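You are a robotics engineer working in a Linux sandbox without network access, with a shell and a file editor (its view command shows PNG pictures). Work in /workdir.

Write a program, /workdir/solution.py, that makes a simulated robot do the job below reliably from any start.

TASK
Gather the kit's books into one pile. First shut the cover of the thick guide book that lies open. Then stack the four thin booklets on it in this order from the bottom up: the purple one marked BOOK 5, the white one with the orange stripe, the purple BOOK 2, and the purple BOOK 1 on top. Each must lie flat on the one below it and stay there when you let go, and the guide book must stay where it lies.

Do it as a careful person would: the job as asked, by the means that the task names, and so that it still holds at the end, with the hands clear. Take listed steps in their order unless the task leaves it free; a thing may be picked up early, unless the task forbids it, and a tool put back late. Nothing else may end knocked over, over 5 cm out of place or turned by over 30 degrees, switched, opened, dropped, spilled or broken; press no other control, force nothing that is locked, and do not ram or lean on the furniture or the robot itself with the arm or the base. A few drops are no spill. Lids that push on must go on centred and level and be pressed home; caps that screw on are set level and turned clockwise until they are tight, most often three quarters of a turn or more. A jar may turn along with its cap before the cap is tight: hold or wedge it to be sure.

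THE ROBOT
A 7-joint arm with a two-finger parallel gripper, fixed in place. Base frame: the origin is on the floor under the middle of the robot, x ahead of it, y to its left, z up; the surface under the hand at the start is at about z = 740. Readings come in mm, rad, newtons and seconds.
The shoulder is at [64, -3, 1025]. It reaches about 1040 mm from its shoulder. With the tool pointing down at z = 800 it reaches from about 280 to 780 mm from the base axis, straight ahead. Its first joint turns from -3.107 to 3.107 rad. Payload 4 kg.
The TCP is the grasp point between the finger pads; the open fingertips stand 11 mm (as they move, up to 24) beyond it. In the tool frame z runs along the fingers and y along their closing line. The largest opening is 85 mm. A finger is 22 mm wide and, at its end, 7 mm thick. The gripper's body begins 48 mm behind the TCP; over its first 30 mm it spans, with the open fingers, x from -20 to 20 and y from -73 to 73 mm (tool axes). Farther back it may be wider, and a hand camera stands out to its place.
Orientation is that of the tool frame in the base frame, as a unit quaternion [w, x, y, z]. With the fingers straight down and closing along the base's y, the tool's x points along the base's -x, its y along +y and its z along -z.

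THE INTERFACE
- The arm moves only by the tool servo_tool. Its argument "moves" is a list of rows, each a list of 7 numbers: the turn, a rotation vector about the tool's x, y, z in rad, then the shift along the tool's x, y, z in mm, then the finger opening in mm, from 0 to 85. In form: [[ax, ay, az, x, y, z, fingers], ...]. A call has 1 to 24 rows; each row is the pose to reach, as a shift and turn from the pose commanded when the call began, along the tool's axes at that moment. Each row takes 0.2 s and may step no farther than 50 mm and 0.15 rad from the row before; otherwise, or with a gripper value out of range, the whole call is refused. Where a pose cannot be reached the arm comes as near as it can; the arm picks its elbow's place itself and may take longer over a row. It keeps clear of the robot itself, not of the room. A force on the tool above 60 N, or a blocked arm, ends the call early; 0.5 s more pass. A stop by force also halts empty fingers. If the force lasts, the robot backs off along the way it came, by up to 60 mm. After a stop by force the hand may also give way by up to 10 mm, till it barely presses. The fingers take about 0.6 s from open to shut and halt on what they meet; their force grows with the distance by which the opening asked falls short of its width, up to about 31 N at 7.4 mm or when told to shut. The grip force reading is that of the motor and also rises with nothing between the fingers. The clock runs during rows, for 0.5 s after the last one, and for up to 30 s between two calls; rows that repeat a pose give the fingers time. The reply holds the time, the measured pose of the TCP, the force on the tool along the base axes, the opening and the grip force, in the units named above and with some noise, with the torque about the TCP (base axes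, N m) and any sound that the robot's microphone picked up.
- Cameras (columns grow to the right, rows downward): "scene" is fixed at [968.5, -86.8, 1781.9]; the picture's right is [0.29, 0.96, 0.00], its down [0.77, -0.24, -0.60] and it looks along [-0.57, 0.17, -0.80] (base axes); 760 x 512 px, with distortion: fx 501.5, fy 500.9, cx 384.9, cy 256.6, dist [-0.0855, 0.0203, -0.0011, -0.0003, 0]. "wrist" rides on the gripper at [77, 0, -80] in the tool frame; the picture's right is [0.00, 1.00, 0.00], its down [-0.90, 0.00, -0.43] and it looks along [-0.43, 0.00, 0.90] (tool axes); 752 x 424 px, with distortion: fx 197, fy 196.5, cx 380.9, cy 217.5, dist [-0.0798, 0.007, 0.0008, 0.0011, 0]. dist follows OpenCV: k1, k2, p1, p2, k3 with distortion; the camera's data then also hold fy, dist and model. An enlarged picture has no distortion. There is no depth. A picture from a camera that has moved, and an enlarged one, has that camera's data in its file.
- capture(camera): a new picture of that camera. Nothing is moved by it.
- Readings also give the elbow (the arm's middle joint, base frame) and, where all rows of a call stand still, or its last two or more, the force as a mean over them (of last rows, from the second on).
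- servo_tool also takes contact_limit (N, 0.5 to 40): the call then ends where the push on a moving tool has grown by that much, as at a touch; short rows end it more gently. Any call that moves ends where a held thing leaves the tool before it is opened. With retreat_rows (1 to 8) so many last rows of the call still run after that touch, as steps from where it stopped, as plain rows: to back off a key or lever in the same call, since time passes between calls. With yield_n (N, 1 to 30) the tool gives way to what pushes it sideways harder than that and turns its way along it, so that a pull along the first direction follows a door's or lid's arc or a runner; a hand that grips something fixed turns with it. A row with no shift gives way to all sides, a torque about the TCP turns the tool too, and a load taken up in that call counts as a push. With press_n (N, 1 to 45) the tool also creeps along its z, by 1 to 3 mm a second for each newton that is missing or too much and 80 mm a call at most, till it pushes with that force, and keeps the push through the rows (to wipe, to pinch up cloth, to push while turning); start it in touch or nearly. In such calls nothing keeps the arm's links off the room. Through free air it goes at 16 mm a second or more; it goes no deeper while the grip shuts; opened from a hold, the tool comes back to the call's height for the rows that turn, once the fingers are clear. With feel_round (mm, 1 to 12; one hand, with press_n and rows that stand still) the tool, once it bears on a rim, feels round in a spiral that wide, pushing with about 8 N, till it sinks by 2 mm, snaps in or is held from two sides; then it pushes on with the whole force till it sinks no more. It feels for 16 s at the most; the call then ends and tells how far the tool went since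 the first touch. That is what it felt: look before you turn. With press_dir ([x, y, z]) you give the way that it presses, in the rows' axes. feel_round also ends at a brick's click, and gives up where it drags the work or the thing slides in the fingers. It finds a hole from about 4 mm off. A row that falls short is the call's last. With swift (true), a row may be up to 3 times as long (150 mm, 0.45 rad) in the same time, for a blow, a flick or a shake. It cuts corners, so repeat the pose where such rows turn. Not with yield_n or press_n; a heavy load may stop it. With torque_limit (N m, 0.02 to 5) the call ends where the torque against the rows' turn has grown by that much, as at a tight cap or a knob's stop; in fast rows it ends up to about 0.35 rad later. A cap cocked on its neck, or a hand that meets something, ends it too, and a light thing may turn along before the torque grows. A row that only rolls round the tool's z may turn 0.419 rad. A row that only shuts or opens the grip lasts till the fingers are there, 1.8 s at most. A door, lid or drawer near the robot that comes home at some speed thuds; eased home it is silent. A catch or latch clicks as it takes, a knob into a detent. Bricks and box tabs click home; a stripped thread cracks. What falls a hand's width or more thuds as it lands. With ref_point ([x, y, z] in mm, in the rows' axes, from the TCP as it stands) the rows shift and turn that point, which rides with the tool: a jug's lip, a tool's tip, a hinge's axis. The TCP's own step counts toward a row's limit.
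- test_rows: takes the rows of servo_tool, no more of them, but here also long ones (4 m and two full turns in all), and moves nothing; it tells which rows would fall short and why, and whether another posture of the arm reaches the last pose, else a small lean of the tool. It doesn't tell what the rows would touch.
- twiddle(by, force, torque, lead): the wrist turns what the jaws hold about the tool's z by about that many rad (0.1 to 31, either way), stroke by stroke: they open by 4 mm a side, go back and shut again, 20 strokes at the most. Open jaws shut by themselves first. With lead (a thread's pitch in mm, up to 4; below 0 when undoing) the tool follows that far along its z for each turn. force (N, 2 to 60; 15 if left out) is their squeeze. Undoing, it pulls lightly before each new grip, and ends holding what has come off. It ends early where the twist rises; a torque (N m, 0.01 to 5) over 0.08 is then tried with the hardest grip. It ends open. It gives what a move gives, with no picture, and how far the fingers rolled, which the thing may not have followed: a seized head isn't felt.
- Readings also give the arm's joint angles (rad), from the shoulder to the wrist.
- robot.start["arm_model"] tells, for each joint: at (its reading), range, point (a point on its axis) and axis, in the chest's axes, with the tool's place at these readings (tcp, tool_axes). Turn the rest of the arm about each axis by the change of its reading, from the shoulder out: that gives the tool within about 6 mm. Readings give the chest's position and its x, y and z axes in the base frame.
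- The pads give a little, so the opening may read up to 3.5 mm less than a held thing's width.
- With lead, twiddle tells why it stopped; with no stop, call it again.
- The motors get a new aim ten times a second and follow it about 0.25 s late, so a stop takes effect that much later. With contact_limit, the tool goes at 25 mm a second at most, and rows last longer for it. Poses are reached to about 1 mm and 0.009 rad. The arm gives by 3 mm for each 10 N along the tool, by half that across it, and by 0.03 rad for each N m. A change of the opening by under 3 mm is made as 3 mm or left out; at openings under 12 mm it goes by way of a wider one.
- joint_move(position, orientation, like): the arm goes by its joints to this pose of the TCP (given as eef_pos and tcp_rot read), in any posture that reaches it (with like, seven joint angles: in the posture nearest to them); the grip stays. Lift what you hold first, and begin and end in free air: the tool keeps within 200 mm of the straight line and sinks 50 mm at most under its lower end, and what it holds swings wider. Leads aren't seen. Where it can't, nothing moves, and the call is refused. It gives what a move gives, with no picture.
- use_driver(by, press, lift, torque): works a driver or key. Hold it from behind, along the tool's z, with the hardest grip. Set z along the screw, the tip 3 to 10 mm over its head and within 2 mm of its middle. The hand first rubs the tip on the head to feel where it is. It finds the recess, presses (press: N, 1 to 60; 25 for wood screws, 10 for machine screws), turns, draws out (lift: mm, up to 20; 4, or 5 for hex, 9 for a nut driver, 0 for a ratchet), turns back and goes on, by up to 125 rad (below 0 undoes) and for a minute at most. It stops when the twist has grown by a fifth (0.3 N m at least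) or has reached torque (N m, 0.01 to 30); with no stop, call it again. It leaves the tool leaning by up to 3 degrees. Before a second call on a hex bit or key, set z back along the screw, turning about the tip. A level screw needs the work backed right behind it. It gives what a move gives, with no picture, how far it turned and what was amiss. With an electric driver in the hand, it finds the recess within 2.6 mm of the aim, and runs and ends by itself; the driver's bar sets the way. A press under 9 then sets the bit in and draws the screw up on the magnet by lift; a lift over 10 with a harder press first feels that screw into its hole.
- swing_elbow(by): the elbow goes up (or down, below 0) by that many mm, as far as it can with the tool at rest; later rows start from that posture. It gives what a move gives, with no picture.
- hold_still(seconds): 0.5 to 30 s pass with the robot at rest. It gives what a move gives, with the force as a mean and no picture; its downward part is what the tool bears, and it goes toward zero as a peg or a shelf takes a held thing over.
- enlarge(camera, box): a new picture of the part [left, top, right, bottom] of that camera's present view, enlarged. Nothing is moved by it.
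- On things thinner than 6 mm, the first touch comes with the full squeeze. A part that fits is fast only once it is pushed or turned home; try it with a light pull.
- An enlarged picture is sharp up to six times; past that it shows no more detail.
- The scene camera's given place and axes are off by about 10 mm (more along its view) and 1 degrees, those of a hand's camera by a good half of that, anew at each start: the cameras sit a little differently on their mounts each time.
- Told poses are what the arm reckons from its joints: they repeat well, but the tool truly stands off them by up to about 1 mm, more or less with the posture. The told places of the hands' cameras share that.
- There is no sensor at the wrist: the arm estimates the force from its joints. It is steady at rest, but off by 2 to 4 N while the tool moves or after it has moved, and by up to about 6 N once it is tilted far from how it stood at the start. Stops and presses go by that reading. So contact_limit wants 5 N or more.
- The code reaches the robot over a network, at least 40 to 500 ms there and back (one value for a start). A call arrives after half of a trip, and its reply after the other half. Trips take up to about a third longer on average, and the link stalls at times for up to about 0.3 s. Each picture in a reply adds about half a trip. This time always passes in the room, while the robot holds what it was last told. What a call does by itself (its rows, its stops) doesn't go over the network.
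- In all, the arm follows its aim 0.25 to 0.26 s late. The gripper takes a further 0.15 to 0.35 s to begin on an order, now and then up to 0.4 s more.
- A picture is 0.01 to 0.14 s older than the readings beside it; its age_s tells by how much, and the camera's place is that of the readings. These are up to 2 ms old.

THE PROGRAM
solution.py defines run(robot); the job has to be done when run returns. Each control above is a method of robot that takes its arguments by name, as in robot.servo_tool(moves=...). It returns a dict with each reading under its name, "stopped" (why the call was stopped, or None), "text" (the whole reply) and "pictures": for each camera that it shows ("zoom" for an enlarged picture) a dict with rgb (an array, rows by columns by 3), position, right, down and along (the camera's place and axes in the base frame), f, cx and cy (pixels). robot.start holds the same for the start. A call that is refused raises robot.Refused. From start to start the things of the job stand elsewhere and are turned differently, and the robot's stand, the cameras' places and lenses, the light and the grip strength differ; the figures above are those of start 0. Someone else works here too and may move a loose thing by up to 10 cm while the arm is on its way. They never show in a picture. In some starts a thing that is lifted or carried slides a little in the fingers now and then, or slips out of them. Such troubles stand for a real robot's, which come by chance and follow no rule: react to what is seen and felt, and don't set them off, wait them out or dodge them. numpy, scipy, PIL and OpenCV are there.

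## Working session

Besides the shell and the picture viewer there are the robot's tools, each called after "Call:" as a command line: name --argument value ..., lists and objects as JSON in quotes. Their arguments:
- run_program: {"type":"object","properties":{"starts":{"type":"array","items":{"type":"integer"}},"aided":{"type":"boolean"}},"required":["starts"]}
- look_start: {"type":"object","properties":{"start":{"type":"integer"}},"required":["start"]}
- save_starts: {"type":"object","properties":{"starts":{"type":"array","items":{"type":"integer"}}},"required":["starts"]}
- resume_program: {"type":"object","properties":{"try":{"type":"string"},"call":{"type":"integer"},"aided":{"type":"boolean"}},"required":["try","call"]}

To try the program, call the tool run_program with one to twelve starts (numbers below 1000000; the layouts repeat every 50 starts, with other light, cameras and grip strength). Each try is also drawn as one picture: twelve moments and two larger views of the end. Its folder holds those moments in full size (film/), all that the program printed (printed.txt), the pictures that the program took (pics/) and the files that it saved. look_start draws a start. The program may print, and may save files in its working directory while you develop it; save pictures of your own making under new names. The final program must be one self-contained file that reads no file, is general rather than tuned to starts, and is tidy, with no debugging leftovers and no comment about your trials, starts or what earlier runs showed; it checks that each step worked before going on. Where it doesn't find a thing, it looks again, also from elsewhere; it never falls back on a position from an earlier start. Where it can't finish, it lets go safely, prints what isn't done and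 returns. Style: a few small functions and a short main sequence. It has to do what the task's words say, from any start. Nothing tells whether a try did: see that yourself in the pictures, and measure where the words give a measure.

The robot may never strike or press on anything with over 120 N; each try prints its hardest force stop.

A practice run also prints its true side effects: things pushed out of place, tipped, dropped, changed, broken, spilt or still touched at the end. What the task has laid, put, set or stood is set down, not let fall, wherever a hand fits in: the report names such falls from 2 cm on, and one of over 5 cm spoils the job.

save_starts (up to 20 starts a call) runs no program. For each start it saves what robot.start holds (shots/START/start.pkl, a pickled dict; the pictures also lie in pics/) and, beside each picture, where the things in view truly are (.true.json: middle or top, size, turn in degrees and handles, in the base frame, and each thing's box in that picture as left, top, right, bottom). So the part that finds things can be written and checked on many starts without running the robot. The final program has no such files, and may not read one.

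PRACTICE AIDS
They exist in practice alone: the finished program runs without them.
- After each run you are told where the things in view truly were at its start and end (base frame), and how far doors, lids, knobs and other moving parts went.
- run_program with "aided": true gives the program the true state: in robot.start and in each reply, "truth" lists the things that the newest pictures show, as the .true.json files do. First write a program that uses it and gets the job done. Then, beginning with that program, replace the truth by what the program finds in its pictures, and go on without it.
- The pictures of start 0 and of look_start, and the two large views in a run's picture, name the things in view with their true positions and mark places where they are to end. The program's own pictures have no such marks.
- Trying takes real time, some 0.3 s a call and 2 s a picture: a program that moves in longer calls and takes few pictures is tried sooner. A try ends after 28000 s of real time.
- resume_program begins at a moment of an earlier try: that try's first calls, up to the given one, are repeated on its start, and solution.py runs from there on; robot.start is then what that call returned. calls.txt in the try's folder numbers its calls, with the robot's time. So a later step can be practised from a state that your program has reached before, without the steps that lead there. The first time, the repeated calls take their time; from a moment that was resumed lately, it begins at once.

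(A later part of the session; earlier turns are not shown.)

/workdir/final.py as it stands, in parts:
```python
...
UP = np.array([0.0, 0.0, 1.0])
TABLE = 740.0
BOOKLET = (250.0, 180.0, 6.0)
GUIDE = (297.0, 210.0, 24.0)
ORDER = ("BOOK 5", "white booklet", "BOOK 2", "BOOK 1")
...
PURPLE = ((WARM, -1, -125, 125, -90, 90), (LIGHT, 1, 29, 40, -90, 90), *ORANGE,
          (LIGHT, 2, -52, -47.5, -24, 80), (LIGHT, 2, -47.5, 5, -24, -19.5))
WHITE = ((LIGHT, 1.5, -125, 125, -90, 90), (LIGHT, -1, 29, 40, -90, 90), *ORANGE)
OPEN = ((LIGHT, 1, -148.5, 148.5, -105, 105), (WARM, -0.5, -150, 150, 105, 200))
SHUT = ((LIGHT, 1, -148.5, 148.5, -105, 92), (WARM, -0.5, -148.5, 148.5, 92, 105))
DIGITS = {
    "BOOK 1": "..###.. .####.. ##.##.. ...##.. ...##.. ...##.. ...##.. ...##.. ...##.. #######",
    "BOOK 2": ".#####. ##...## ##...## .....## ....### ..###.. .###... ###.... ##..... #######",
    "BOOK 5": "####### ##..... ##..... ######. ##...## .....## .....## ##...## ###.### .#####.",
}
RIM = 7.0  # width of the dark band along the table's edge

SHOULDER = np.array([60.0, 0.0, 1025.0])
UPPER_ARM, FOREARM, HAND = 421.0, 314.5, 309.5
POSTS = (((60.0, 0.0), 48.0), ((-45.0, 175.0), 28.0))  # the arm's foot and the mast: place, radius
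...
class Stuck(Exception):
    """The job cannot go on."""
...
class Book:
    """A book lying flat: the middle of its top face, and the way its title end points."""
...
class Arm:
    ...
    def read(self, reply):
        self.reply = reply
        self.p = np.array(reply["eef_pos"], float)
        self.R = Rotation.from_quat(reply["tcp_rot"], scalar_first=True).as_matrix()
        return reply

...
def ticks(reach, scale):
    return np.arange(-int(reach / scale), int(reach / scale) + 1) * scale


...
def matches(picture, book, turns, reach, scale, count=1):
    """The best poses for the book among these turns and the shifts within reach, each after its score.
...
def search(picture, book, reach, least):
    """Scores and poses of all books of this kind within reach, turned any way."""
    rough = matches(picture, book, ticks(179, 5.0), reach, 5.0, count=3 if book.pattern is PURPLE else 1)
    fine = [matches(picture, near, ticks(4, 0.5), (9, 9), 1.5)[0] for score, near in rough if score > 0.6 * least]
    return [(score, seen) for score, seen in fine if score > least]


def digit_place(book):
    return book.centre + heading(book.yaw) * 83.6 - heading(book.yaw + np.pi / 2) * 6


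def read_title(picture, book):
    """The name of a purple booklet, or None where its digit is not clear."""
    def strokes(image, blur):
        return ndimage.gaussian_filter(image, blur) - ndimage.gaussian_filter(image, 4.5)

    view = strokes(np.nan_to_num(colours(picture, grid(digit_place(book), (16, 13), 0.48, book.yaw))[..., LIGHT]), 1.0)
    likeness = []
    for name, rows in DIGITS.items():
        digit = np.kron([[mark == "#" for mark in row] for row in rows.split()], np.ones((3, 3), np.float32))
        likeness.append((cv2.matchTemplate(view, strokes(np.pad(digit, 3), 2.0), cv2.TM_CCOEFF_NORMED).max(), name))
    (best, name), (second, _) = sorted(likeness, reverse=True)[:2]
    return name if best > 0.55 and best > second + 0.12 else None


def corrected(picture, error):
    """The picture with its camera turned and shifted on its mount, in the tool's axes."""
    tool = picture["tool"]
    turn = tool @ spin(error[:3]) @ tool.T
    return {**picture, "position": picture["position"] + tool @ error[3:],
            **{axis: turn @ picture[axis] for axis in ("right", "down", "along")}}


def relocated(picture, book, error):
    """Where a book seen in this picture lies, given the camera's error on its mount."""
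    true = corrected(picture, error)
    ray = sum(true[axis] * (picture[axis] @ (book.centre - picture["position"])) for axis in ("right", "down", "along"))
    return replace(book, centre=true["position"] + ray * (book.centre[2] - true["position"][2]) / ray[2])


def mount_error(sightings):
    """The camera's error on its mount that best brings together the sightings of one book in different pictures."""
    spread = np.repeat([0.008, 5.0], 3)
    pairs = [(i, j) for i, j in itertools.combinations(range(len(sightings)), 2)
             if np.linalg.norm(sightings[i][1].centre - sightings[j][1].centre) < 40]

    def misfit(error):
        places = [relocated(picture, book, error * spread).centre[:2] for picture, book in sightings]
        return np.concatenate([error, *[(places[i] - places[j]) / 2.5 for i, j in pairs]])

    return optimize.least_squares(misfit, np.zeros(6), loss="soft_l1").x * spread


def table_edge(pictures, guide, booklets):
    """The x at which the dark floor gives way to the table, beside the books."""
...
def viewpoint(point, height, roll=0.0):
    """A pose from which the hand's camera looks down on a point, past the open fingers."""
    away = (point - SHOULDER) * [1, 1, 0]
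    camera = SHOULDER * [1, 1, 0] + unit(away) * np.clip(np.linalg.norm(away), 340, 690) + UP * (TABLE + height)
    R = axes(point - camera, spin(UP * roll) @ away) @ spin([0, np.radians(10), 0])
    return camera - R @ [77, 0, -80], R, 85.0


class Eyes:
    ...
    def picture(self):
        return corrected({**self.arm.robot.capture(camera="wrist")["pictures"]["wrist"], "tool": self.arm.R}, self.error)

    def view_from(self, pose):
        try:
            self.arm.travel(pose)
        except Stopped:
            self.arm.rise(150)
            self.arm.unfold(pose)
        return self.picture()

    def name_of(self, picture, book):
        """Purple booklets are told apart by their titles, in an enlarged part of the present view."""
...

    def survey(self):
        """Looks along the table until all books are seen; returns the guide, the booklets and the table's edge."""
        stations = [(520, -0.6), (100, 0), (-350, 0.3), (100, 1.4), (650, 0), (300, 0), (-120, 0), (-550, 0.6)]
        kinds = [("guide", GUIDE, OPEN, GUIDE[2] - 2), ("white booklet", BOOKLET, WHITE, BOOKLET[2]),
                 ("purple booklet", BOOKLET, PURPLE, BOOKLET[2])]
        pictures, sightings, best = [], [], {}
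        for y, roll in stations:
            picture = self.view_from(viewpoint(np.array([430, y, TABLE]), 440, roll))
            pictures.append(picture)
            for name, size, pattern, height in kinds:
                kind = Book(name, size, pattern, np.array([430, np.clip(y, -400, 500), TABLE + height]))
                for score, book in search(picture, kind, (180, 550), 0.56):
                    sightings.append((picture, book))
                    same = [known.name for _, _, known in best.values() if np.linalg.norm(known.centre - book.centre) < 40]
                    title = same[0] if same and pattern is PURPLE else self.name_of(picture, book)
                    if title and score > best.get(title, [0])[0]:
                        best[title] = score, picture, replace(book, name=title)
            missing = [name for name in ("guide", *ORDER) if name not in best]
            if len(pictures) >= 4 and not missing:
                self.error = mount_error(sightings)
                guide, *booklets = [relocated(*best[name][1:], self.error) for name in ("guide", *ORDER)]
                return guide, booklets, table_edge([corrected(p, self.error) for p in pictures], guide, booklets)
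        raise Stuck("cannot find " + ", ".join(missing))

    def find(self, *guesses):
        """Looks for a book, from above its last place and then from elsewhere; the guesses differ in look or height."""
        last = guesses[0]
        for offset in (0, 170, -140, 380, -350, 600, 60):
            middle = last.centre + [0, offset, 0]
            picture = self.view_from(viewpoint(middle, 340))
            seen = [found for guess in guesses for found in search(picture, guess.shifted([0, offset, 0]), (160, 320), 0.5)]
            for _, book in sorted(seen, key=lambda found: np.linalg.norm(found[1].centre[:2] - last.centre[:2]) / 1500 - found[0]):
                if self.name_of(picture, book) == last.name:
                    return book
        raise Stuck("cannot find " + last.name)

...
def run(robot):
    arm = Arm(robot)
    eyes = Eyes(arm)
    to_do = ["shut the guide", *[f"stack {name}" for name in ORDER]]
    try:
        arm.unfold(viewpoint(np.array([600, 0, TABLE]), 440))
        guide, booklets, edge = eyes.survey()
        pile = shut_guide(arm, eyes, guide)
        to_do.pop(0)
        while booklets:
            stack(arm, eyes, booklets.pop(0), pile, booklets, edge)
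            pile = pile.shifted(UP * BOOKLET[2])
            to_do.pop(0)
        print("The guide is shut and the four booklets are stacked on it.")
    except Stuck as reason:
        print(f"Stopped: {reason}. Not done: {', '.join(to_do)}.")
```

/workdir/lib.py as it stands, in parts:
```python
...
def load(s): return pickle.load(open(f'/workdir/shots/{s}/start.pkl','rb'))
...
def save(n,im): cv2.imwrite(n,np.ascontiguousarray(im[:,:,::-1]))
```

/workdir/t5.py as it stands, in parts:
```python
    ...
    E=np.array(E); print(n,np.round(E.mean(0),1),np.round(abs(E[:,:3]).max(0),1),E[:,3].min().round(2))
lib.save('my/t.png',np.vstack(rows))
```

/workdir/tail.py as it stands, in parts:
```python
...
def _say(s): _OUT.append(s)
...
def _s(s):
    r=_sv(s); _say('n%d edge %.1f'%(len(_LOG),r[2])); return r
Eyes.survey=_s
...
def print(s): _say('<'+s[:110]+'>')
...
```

Call:
run_program --starts '[4,6,7]'

```text
start 4: the program ran to its end; ended at 65 s after 24 calls; force stops 0; side effects: none; picture: runs/025_start4/film.png
truly, at the start (base frame, mm): guide book cover middle [500.0, -530.0, 772.0], turned to 175.0 degrees (shut 0.0, open 175.0); plan booklet middle [490.0, -60.0, 743.0], turned -90.0 degrees; assembly guide book middle [500.0, -320.0, 751.0], turned 90.0 degrees; plan booklet middle [487.0, 202.0, 743.0], turned -93.0 degrees; plan booklet middle [477.0, 414.0, 743.0], turned -91.0 degrees; plan booklet middle [490.0, 620.0, 743.0], turned -90.0 degrees
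truly, at the end (base frame, mm): guide book cover middle [500.0, -530.0, 772.0], turned to 175.0 degrees (shut 0.0, open 175.0); plan booklet middle [490.0, -60.0, 743.0], turned -90.0 degrees; assembly guide book middle [500.0, -320.0, 751.0], turned 90.0 degrees; plan booklet middle [487.0, 202.0, 743.0], turned -93.0 degrees; plan booklet middle [477.0, 414.0, 743.0], turned -91.0 degrees; plan booklet middle [490.0, 620.0, 743.0], turned -90.0 degrees; spare nut bag middle [621.0, -652.0, 749.0], turned -90.0 degrees
truly, parts that move: guide book cover turns from 0 (shut) to 175 (open) degrees: 175 at the start, 175 to 175 on the way, 175 at the end; plate cleaner spray trigger turns from 0 (shut) to 20 (open) degrees: -0 at the start, -0 to -0 on the way, -0 at the end
? ? ? ? ? <Stopped: cannot find BOOK 2. Not done: shut the guide, stack BOOK 5, stack white booklet, stack BOOK 2, stack > t64

start 6: the program ran to its end; ended at 65 s after 25 calls; force stops 0; side effects: none; picture: runs/025_start6/film.png
truly, at the start (base frame, mm): guide book cover middle [450.0, -480.0, 772.0], turned to 175.0 degrees (shut 0.0, open 175.0); plan booklet middle [440.0, -10.0, 743.0], turned -90.0 degrees; assembly guide book middle [450.0, -270.0, 751.0], turned 90.0 degrees; plan booklet middle [451.0, 257.0, 743.0], turned 95.0 degrees; plan booklet middle [440.0, 480.0, 743.0], turned -90.0 degrees; plan booklet middle [440.0, 670.0, 743.0], turned -90.0 degrees
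truly, at the end (base frame, mm): guide book cover middle [450.0, -480.0, 772.0], turned to 175.0 degrees (shut 0.0, open 175.0); plan booklet middle [440.0, -10.0, 743.0], turned -90.0 degrees; assembly guide book middle [450.0, -270.0, 751.0], turned 90.0 degrees; plan booklet middle [451.0, 257.0, 743.0], turned 95.0 degrees; plan booklet middle [440.0, 480.0, 743.0], turned -90.0 degrees; plan booklet middle [440.0, 670.0, 743.0], turned -90.0 degrees; spare nut bag middle [571.0, -602.0, 749.0], turned -90.0 degrees; short black screw middle [495.0, -739.0, 744.0], turned 78.0 degrees; teal hex driver middle [610.0, -593.0, 747.0], turned -167.0 degrees; orange pulley bag middle [652.0, -582.0, 751.0], turned -89.0 degrees
truly, parts that move: guide book cover turns from 0 (shut) to 175 (open) degrees: 175 at the start, 175 to 175 on the way, 175 at the end; plate cleaner spray trigger turns from 0 (shut) to 20 (open) degrees: -0 at the start, -0 to -0 on the way, -0 at the end; parts scale tare button slides from 0 (shut) to 2 (open) mm: -0 at the start, -0 to -0 on the way, -0 at the end
? ? ? ? ? ? <Stopped: cannot find BOOK 2. Not done: shut the guide, stack BOOK 5, stack white booklet, stack BOOK 2, stack > t64

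start 7: the program ran to its end; ended at 77 s after 29 calls; force stops 0; side effects: none; picture: runs/025_start7/film.png
truly, at the start (base frame, mm): guide book cover middle [277.0, -320.0, 772.0], turned to 175.0 degrees (shut 0.0, open 175.0); plan booklet middle [494.0, 33.0, 743.0], turned -180.0 degrees; assembly guide book middle [482.0, -276.0, 751.0], turned 12.0 degrees; plan booklet middle [490.0, 290.0, 743.0], turned -90.0 degrees; plan booklet middle [490.0, 480.0, 743.0], turned -90.0 degrees; plan booklet middle [490.0, 670.0, 743.0], turned -90.0 degrees
truly, at the end (base frame, mm): guide book cover middle [277.0, -320.0, 772.0], turned to 175.0 degrees (shut 0.0, open 175.0); plan booklet middle [494.0, 33.0, 743.0], turned -180.0 degrees; assembly guide book middle [482.0, -276.0, 751.0], turned 12.0 degrees; plan booklet middle [490.0, 290.0, 743.0], turned -90.0 degrees; plan booklet middle [490.0, 480.0, 743.0], turned -90.0 degrees; plan booklet middle [490.0, 670.0, 743.0], turned -90.0 degrees; spare nut bag middle [621.0, -602.0, 749.0], turned -90.0 degrees; short black screw middle [545.0, -739.0, 744.0], turned 78.0 degrees
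truly, parts that move: guide book cover turns from 0 (shut) to 175 (open) degrees: 175 at the start, 175 to 175 on the way, 175 at the end; plate cleaner spray trigger turns from 0 (shut) to 20 (open) degrees: -0 at the start, -0 to -0 on the way, -0 at the end
? ? ? ? ? ? ? ? ? ? ? <Stopped: cannot find guide, BOOK 5, BOOK 2. Not done: shut the guide, stack BOOK 5, stack white booklet, stack> t74
```

```bash
cd /workdir; ls runs/025_start7/pics | head -50 | tr '\n' ' '; python - <<'EOF'
import pickle,glob,numpy as np,cv2,lib,json
rows=[]
for s in (4,6,7):
    L,Z=pickle.load(open(f'runs/025_start{s}/log.pkl','rb'))
    r=[]
    for v,res,nm in Z:
        v=np.nan_to_num(v)[::-1,::-1]; v=v[::-1,:][:, ::-1]; im=cv2.resize((np.clip(np.exp(v)-10,0,255)).astype('u1'),None,fx=2,fy=2); im=np.dstack([im]*3).copy(); cv2.putText(im,str(res),(2,12),0,.45,(255,0,0)); r.append(im)
    r+= [r[0]*0]*(13-len(r)); rows.append(np.hstack(r[:13]))
fs=sorted(glob.glob('runs/025_start7/pics/*zoom*.png'))[:4]
z=np.hstack([cv2.resize(cv2.imread(f)[:,:,::-1],(rows[0].shape[1]//4,200)) for f in fs]); z=cv2.resize(z,(rows[0].shape[1],200))
L,Z=pickle.load(open(f'runs/025_start7/log.pkl','rb'))
w=cv2.resize(np.hstack([L[i]['pic']['rgb'] for i in (1,2)]),(rows[0].shape[1],400))
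lib.save('my/t.png',np.vstack(rows+[z,w]))
print(open(fs[0][:-3]+'json').read(), cv2.imread(fs[0]).shape)
EOF
```

```text
000_scene.json 000_scene.png 000_wrist.json 000_wrist.png 004_wrist.json 004_wrist.png 005_zoom.json 005_zoom.png 007_zoom.json 007_zoom.png 008_zoom.json 008_zoom.png 011_wrist.json 011_wrist.png 012_zoom.json 012_zoom.png 013_zoom.json 013_zoom.png 016_wrist.json 016_wrist.png 018_zoom.json 018_zoom.png 021_wrist.json 021_wrist.png 022_zoom.json 022_zoom.png 025_wrist.json 025_wrist.png 026_zoom.json 026_zoom.png 029_wrist.json 029_wrist.png 030_zoom.json 030_zoom.png 031_zoom.json 031_zoom.png 034_wrist.json 034_wrist.png 035_zoom.json 035_zoom.png 038_wrist.json 038_wrist.png 039_zoom.json 039_zoom.png {"position": [426.5, 518.7, 1173.0], "right": [0.3464, -0.938, 0.0043], "down": [-0.9044, -0.3328, 0.2673], "along": [-0.2493, -0.0965, -0.9636], "f": 981.3, "cx": -487.5, "cy": 321.9, "age_s": 0.033} (421, 752, 3)
```

View /workdir/my/t.png

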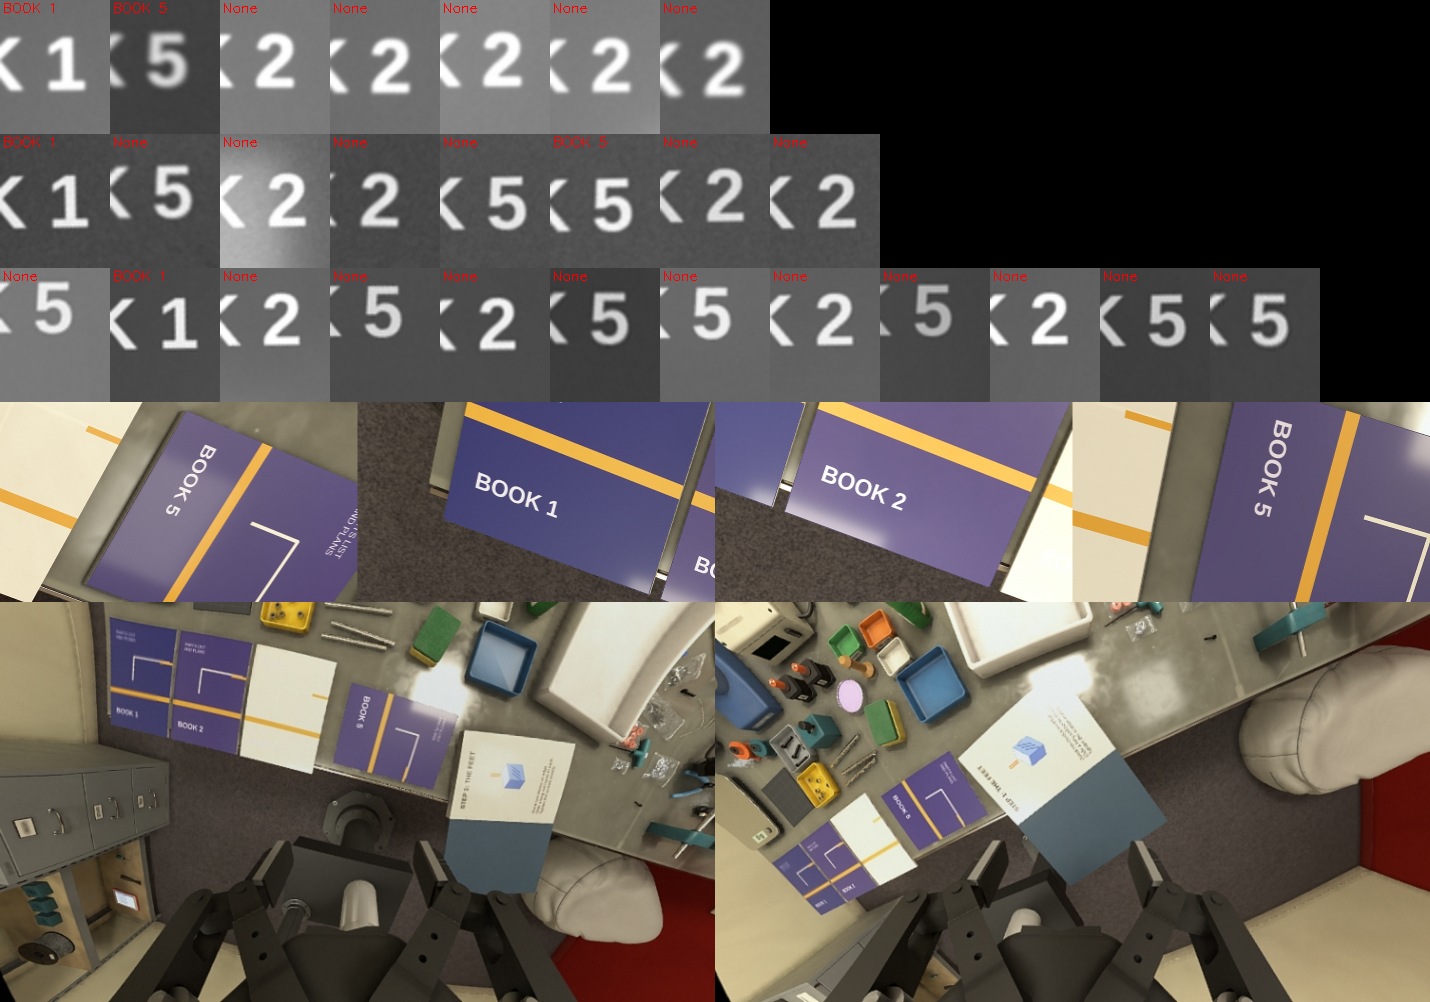

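```bash
cd /workdir; python - <<'EOF'
import pickle,glob,numpy as np,cv2,lib,json
from final import *
# digit shapes
D={}
lab={4:'1522222',6:'15225522',7:'512525525255'}
for s in (4,6,7):
    L,Z=pickle.load(open(f'runs/025_start{s}/log.pkl','rb'))
    for (v,res,nm),c in zip(Z,lab[s]):
        v=np.exp(np.nan_to_num(v)); v=(v-np.median(v))/(v.max()-np.median(v))
        n,lb,st,_=cv2.connectedComponentsWithStats((v>.5).astype('u1'))
        k=[i for i in range(1,n) if st[i,0]>8 and st[i,4]>60]
        if len(k)!=1: continue
        x,y,w,h,_=st[k[0]]; D.setdefault(c,[]).append((w*.48,h*.48,(x+w/2-27.5)*.48,(y+h/2-33.5)*.48,cv2.resize(v[y:y+h,x:x+w],(9,13),interpolation=cv2.INTER_AREA)))
for c,l in D.items():
    print(c,np.round(np.median([a[:4] for a in l],0),1)); m=np.median([a[4] for a in l],0)
    print(' '.join(''.join('#' if p>.45 else '.' for p in r) for r in m))
L,Z=pickle.load(open(f'runs/025_start7/log.pkl','rb'))
sg=[]
for i,d in enumerate(L):
    o=[]
    for z in (754,762,770):
        k=Book('guide',GUIDE,OPEN,np.array([430,-300,z]))
        s,b=matches(d['pic'],k,ticks(179,5.),(180,300),5.)[0]
        o.append('%.2f %.2f %.2f'%(s,matches(d['pic'],b,ticks(4,.5),(9,9),1.5)[0][0],matches(d['pic'],b,ticks(4,.5),(9,9),3.)[0][0]))
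    print(i,' | '.join(o),np.round(b.centre))
    for pat in (PURPLE,WHITE):
        sg+=[(d['pic'],b) for s,b in search(d['pic'],Book('p',BOOKLET,pat,np.array([430,300,746.])),(180,550),.5)]
print(mount_error(sg),len(sg))
EOF
```

```text
1 [ 8.6 12.5  3.4 -0.7]
..####... .#####... ######... #..###... ...###... ...###... ...###... ...###... ...###... ...###... ...###... ######### #########
5 [ 8.6 12.5  1.2 -3.6]
.#######. ########. ###...... ###...... ###.##... ########. ####.###. ......### ......### ......### ###..#### .#######. ..#####..
2 [ 8.6 13.   1.7 -1.4]
..#####.. .#######. ###..###. ###...### ......### .....###. ....###.. ...###... ..###.... .###..... ####..... ######### #########
0 0.66 0.55 0.63 | 0.59 0.36 0.49 | 0.50 0.36 0.38 [ 465. -215.  770.]
1 0.66 0.54 0.66 | 0.58 0.38 0.47 | 0.47 0.39 0.39 [ 470. -255.  770.]
2 0.58 0.45 0.56 | 0.51 0.34 0.41 | 0.44 0.34 0.36 [ 475. -265.  770.]
3 0.57 0.53 0.56 | 0.52 0.35 0.46 | 0.47 0.36 0.38 [ 470. -270.  770.]
4 0.22 0.22 0.23 | 0.22 0.21 0.22 | 0.22 0.21 0.22 [345.   0. 770.]
5 0.50 0.48 0.51 | 0.47 0.36 0.41 | 0.42 0.34 0.36 [ 460. -240.  770.]
6 0.56 0.45 0.54 | 0.50 0.41 0.43 | 0.44 0.41 0.42 [ 480. -265.  770.]
7 0.69 0.58 0.66 | 0.60 0.40 0.49 | 0.51 0.40 0.40 [ 475. -280.  770.]
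[-1.02970198e-03  1.13960151e-03 -3.87766185e-03  8.57989714e+00
  6.84206528e+00 -1.86889545e+01] 27
```

```bash
cd /workdir; python - <<'EOF'
s=open('final.py').read()
a=s.index('DIGITS = {'); b=s.index('RIM = ')
s=s[:a]+'''DIGITS = {
    "BOOK 1": """..####... .#####... ######... #..###... ...###... ...###... ...###...
                 ...###... ...###... ...###... ...###... ######### #########""",
    "BOOK 2": """..#####.. .#######. ###..###. ###...### ......### .....###. ....###..
                 ...###... ..###.... .###..... ####..... ######### #########""",
    "BOOK 5": """.#######. ########. ###...... ###...... ###.##... ########. ####.###.
                 ......### ......### ......### ###..#### .#######. ..#####..""",
}
'''+s[b:]
s=s.replace("np.ones((3, 3), np.float32)","np.ones((2, 2), np.float32)").replace("strokes(np.pad(digit, 3), 2.0)","strokes(np.pad(digit, 3), 1.5)")
s=s.replace("spread = np.repeat([0.008, 5.0], 3)","spread = np.array([0.01, 0.01, 0.01, 6.0, 6.0, 10.0])")
a=s.index('    def survey(self):'); b=s.index('    def find(self')
s=s[:a]+'''    def overview(self, y, roll):
        return self.view_from(viewpoint(np.array([430, y, TABLE]), 440, roll))

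    def calibrate(self):
        """Finds how the camera sits on its mount, by looking at the booklets from several sides."""
        pictures = [self.overview(y, roll) for y, roll in ((520, -0.6), (250, -1.4), (-100, 0), (200, 1.2))]
        for least in (0.42, 0.56):
            self.error += mount_error([(picture, book) for picture in [corrected(p, self.error) for p in pictures]
                                       for _, book in books_in(picture, least) if book.size == BOOKLET])

    def survey(self):
        """Looks along the table until all books are seen; returns the guide, the booklets and the table's edge."""
        pictures, best = [], {}
        for y, roll in ((450, -0.6), (100, 0), (-350, 0.3), (650, 0), (280, 0), (-120, 0), (-550, 0.6)):
            pictures.append(self.overview(y, roll))
            for score, book in books_in(pictures[-1], 0.56):
                same = [known.name for _, known in best.values() if np.linalg.norm(known.centre - book.centre) < 15]
                name = same[0] if same else self.name_of(pictures[-1], book)
                if name and score > best.get(name, [0])[0]:
                    best[name] = score, replace(book, name=name)
            missing = [name for name in ("guide", *ORDER) if name not in best]
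            if len(pictures) >= 3 and not missing:
                guide, *booklets = [best[name][1] for name in ("guide", *ORDER)]
                return guide, booklets, table_edge(pictures, guide, booklets)
        raise Stuck("cannot find " + ", ".join(missing))

'''+s[b:]
s=s.replace('''def digit_place(book):''','''def books_in(picture, least):
    """Scores and poses of the books that lie on the table under the camera."""
    below = np.array([430, picture["position"][1], TABLE])
    kinds = [Book("guide", GUIDE, OPEN, below + UP * (GUIDE[2] - 2)),
             Book("white booklet", BOOKLET, WHITE, below + UP * BOOKLET[2]),
             Book("purple booklet", BOOKLET, PURPLE, below + UP * BOOKLET[2])]
    return [found for kind in kinds for found in search(picture, kind, (180, 560), least)]


def digit_place(book):''')
a=s.index('def relocated'); b=s.index('def mount_error')
s=s[:a]+'''def relocated(picture, place, error):
    """Where a point seen in this picture lies at its height, given the camera's error on its mount."""
    true = corrected(picture, error)
    ray = sum(true[axis] * (picture[axis] @ (place - picture["position"])) for axis in ("right", "down", "along"))
    return true["position"] + ray * (place[2] - true["position"][2]) / ray[2]


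'''+s[b:]
s=s.replace("relocated(picture, book, error * spread).centre[:2]","relocated(picture, book.centre, error * spread)[:2]")
s=s.replace("sightings[j][1].centre) < 40]","sightings[j][1].centre) < 60]")
s=s.replace("        guide, booklets, edge = eyes.survey()","        eyes.calibrate()\n        guide, booklets, edge = eyes.survey()")
open('final.py','w').write(s)
t=open('tail.py').read()
t=t.replace("_say('n%d edge %.1f'%(len(_LOG),r[2]))","_say('n%d edge %.1f err%s'%(len(_LOG),r[2],np.round(s.error[3:]).astype(int)))")
open('tail.py','w').write(t)
EOF
cat > zz.py <<'EOF'
import pickle,sys,glob,numpy as np,cv2
from final import *
def like(v):
    st=lambda im,b: ndimage.gaussian_filter(im,b)-ndimage.gaussian_filter(im,4.5)
    view=st(np.nan_to_num(v),1.)
    return sorted([(float(cv2.matchTemplate(view,st(np.pad(np.kron([[m=='#' for m in r] for r in rows.split()],np.ones((2,2),'f4')),3),1.5),cv2.TM_CCOEFF_NORMED).max()),n[-1]) for n,rows in DIGITS.items()],reverse=True)
if __name__=='__main__':
  for f in sorted(glob.glob(f'runs/{sys.argv[1]}/log.pkl')):
    L,Z=pickle.load(open(f,'rb'))
    print(f.split('/')[1],' '.join('%s:%.0f/%.0f'%(l[0][1],l[0][0]*100,l[1][0]*100) for l in [like(z[0]) for z in Z]))
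EOF
python zz.py '025_*'; cat final.py tail.py > solution.py
```

```text
025_start4 1:96/55 5:95/47 2:94/50 2:94/49 2:94/50 2:94/51 2:93/49
025_start6 1:96/50 5:97/45 2:95/54 2:95/53 5:94/44 5:93/44 2:94/51 2:94/51
025_start7 5:96/44 1:94/48 2:95/50 5:96/44 2:97/50 5:95/44 5:95/44 2:95/51 5:95/44 2:96/50 5:95/44 5:96/43
```

Call:
run_program --starts '[4,6,7]'

```text
start 4: the program ran to its end; ended at 403 s after 157 calls; force stops 0; side effects: none; picture: runs/026_start4/film.png
truly, at the start (base frame, mm): guide book cover middle [500.0, -530.0, 772.0], turned to 175.0 degrees (shut 0.0, open 175.0); plan booklet middle [490.0, -60.0, 743.0], turned -90.0 degrees; assembly guide book middle [500.0, -320.0, 751.0], turned 90.0 degrees; plan booklet middle [487.0, 202.0, 743.0], turned -93.0 degrees; plan booklet middle [477.0, 414.0, 743.0], turned -91.0 degrees; plan booklet middle [490.0, 620.0, 743.0], turned -90.0 degrees
truly, at the end (base frame, mm): guide book cover middle [500.0, -320.0, 763.0], turned to -0.0 degrees (shut 0.0, open 175.0); plan booklet middle [497.0, -321.0, 767.0], turned -90.0 degrees; assembly guide book middle [500.0, -320.0, 751.0], turned 90.0 degrees; plan booklet middle [490.0, -322.0, 773.0], turned -91.0 degrees; plan booklet middle [496.0, -320.0, 778.0], turned -91.0 degrees; plan booklet middle [494.0, -321.0, 784.0], turned -90.0 degrees; finished parts tray middle [720.0, -190.0, 754.0], turned -90.0 degrees; plate cleaner spray trigger middle [850.0, -240.0, 920.0], turned to -0.0 degrees (shut 0.0, open 20.0); sponge middle [715.0, -35.0, 756.0]
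truly, parts that move: guide book cover turns from 0 (shut) to 175 (open) degrees: 175 at the start, -0 to 175 on the way, -0 at the end; plate cleaner spray trigger turns from 0 (shut) to 20 (open) degrees: -0 at the start, -0 to -0 on the way, -0 at the end; parts scale tare button slides from 0 (shut) to 2 (open) mm: -0 at the start, -0 to -0 on the way, -0 at the end
n7 edge 380.7 err[ -9   2 -11] [-2 4 1] [0 0 0] 
5: [0 0 1] slide -29 -50 [3 8 10] lift a0 s35 t-10 [5 0 0^] 
t: [-2 0 0] slide -26 -300 [2 3 1] lift a0 s48 t2 [-2 -3 0^] 
2: [0 0 1] slide -16 -520 [3 4 0] lift a0 s48 t0 [5 0 -1^] 
1: [0 0 -1] slide -29 -730 [6 262 -5] slideR -7 -250 [0 12 4] lift a0 s48 t1 [3 -2 0^] <The guide is shut and the four booklets are stacked on it.> t401

start 6: the program ran to its end; ended at 503 s after 198 calls; force stops 0; side effects: none; picture: runs/026_start6/film.png
truly, at the start (base frame, mm): guide book cover middle [450.0, -480.0, 772.0], turned to 175.0 degrees (shut 0.0, open 175.0); plan booklet middle [440.0, -10.0, 743.0], turned -90.0 degrees; assembly guide book middle [450.0, -270.0, 751.0], turned 90.0 degrees; plan booklet middle [451.0, 257.0, 743.0], turned 95.0 degrees; plan booklet middle [440.0, 480.0, 743.0], turned -90.0 degrees; plan booklet middle [440.0, 670.0, 743.0], turned -90.0 degrees
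truly, at the end (base frame, mm): guide book cover middle [450.0, -480.0, 772.0], turned to 175.0 degrees (shut 0.0, open 175.0); plan booklet middle [449.0, -271.0, 765.0], turned -90.0 degrees; assembly guide book middle [450.0, -270.0, 751.0], turned 90.0 degrees; plan booklet middle [456.0, -267.0, 771.0], turned 90.0 degrees; plan booklet middle [454.0, -269.0, 777.0], turned -90.0 degrees; plan booklet middle [449.0, -268.0, 782.0], turned -89.0 degrees; finished parts tray middle [670.0, -140.0, 754.0], turned -90.0 degrees; plate cleaner spray trigger middle [800.0, -190.0, 920.0], turned to -0.0 degrees (shut 0.0, open 20.0); sponge middle [665.0, 15.0, 756.0]
truly, parts that move: guide book cover turns from 0 (shut) to 175 (open) degrees: 175 at the start, 175 to 175 on the way, 175 at the end; plate cleaner spray trigger turns from 0 (shut) to 20 (open) degrees: -0 at the start, -0 to -0 on the way, -0 at the end; parts scale tare button slides from 0 (shut) to 2 (open) mm: -0 at the start, -0 to -0 on the way, -0 at the end; dryer dial turns from -45 (shut) to 45 (open) degrees: -45 at the start, -45 to -45 on the way, -45 at the end; orange pulley bearing slides from 0 (shut) to 6 (open) mm: 0 at the start, 0 to 0 on the way, 0 at the end
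? n7 edge 333.0 err[ 7  7 -8] [0 0 0] <cover: it has been moved> [0 0 0] [0 0 0] [0 0 0] 
5: [5 2 -1] slide -32 -50 [5 4 8] lift a0 s48 t-8 [8 -2 0^] 
t: [2 0 0] slide -41 -300 <white booklet: it has been moved> [15 -74 -2] slide -57 -230 [4 8 -3] lift a-28 s48 t0 [15 5 1^] 
2: [0 0 -1] slide -27 -540 [0 30 16] lift a0 s35 t-16 [14 0 0^] 
1: [0 0 -1] slide -27 -730 [10 278 -7] NUDGE -10 -0 7 [-8 0 3] slideR 2 -270 [0 94 2] slideR -2 -100 [2 4 -0] lift a-28 s48 t2 [8 2 0^] <The guide is shut and the four booklets are stacked on it.> t501

start 7: the program ran to its end; ended at 447 s after 154 calls; force stops 0; side effects: none; picture: runs/026_start7/film.png
truly, at the start (base frame, mm): guide book cover middle [277.0, -320.0, 772.0], turned to 175.0 degrees (shut 0.0, open 175.0); plan booklet middle [494.0, 33.0, 743.0], turned -180.0 degrees; assembly guide book middle [482.0, -276.0, 751.0], turned 12.0 degrees; plan booklet middle [490.0, 290.0, 743.0], turned -90.0 degrees; plan booklet middle [490.0, 480.0, 743.0], turned -90.0 degrees; plan booklet middle [490.0, 670.0, 743.0], turned -90.0 degrees
truly, at the end (base frame, mm): guide book cover middle [482.0, -278.0, 763.0], turned to -0.0 degrees (shut 0.0, open 175.0); plan booklet middle [473.0, -280.0, 767.0], turned -166.0 degrees; assembly guide book middle [482.0, -278.0, 751.0], turned 13.0 degrees; plan booklet middle [481.0, -287.0, 773.0], turned -167.0 degrees; plan booklet middle [478.0, -277.0, 778.0], turned -168.0 degrees; plan booklet middle [481.0, -293.0, 784.0], turned -168.0 degrees; finished parts tray middle [720.0, -140.0, 754.0], turned -90.0 degrees; plate cleaner spray trigger middle [850.0, -190.0, 920.0], turned to -0.0 degrees (shut 0.0, open 20.0); sponge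 middle [715.0, 15.0, 756.0]
truly, parts that move: guide book cover turns from 0 (shut) to 175 (open) degrees: 175 at the start, -0 to 175 on the way, -0 at the end; plate cleaner spray trigger turns from 0 (shut) to 20 (open) degrees: -0 at the start, -0 to -0 on the way, -0 at the end; foot block jaw slides from 0 (shut) to 3 (open) mm: 3 at the start, 3 to 3 on the way, 3 at the end; parts scale tare button slides from 0 (shut) to 2 (open) mm: -0 at the start, -0 to -0 on the way, -0 at the end
n7 edge 379.4 err[  8   7 -19] [0 2 0] <cover: it has been moved> [0 0 0] [-2 -3 1] 
5: [0 0 0] slide -69 -10 [2 -3 -3] lift a-91 s48 t16 [-0 2 1^] 
t: [-2 0 1] slide -29 -110 [2 2 0] lift a0 s-20 t-77 [2 -16 0^] 
2: [0 0 1] slide -31 -300 [0 8 20] lift a28 s-48 t-98 [-2 -5 -1^] 
1: [0 0 1] slide -31 -490 [8 70 -6] lift a-28 s-5 t-71 [2 -22 -1^] <The guide is shut and the four booklets are stacked on it.> t445
```

```bash
cd /workdir; sed -n 1,75p runs/026_start6/calls.txt | cut -c1-170 | tail -52; python - <<'EOF'
import pickle,numpy as np,cv2,lib
from final import *
L,Z=pickle.load(open(f'runs/026_start6/log.pkl','rb'))
for i in range(7,13):
    d=L[i]; f=d.get('found'); print(i,round(d['t']),f and (np.round(f['centre']),round(np.degrees(f['yaw'])),f['pattern']==OPEN))
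    if f:
        b=Book(**f); print([(round(s,2),np.round(k.centre),round(np.degrees(k.yaw))) for p in (OPEN,SHUT) for s,k in search(d['pic'],replace(b,pattern=p),(160,320),.3)])
lib.save('my/t.png',np.vstack([np.hstack([cv2.resize(L[i]['pic']['rgb'],None,fx=.7,fy=.7) for i in r]) for r in ((7,8,9),(10,11,12))]))
EOF
```

```text
24 85.6 s servo_tool
25 85.8 s capture
26 88.0 s servo_tool
27 89.6 s servo_tool
28 93.9 s servo_tool
29 94.1 s capture
30 100.8 s servo_tool
31 102.0 s servo_tool
32 103.5 s servo_tool
33 109.6 s servo_tool
34 112.7 s servo_tool
35 115.1 s servo_tool
36 116.6 s servo_tool
37 122.1 s servo_tool
38 127.1 s servo_tool
39 127.3 s capture
40 134.1 s servo_tool
41 135.5 s servo_tool
42 137.1 s servo_tool
43 142.6 s servo_tool
44 145.8 s servo_tool
45 148.1 s servo_tool
46 149.5 s servo_tool
47 155.0 s servo_tool
48 160.0 s servo_tool
49 160.2 s capture
50 164.6 s servo_tool
51 164.9 s capture
52 166.5 s enlarge
53 170.1 s servo_tool
54 171.2 s servo_tool
55 173.0 s servo_tool
56 173.2 s capture
57 175.7 s servo_tool
58 177.2 s servo_tool
59 179.3 s servo_tool
60 179.6 s capture
61 180.8 s enlarge
62 187.6 s servo_tool
63 192.2 s servo_tool
64 193.4 s servo_tool
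65 193.6 s capture
66 195.7 s servo_tool
67 198.6 s servo_tool
68 200.4 s servo_tool
69 204.0 s servo_tool
70 205.6 s servo_tool
71 208.5 s servo_tool
72 210.2 s servo_tool
73 212.4 s servo_tool
74 213.9 s servo_tool
75 219.5 s servo_tool
7 77 (array([ 450., -271.,  762.]), 0, True)
[(np.float32(0.59), array([ 450., -271.,  762.]), 0), (np.float32(0.58), array([ 450., -270.,  762.]), 0)]
8 86 None
9 94 (array([ 450., -271.,  762.]), 0, True)
[(np.float32(0.59), array([ 450., -271.,  762.]), 0), (np.float32(0.58), array([ 450., -270.,  762.]), 0)]
10 127 (array([ 450., -271.,  762.]), 0, True)
[(np.float32(0.59), array([ 450., -271.,  762.]), 0), (np.float32(0.58), array([ 450., -270.,  762.]), 0)]
11 160 (array([ 450., -270.,  762.]), 0, False)
[(np.float32(0.58), array([ 450., -270.,  762.]), 0), (np.float32(0.59), array([ 450., -271.,  762.]), 0)]
12 165 (array([445.,  -7., 746.]), -180, False)
[(np.float32(0.44), array([ 444., -288.,  746.]), -180), (np.float32(0.43), array([ 444., -302.,  746.]), -180)]
```

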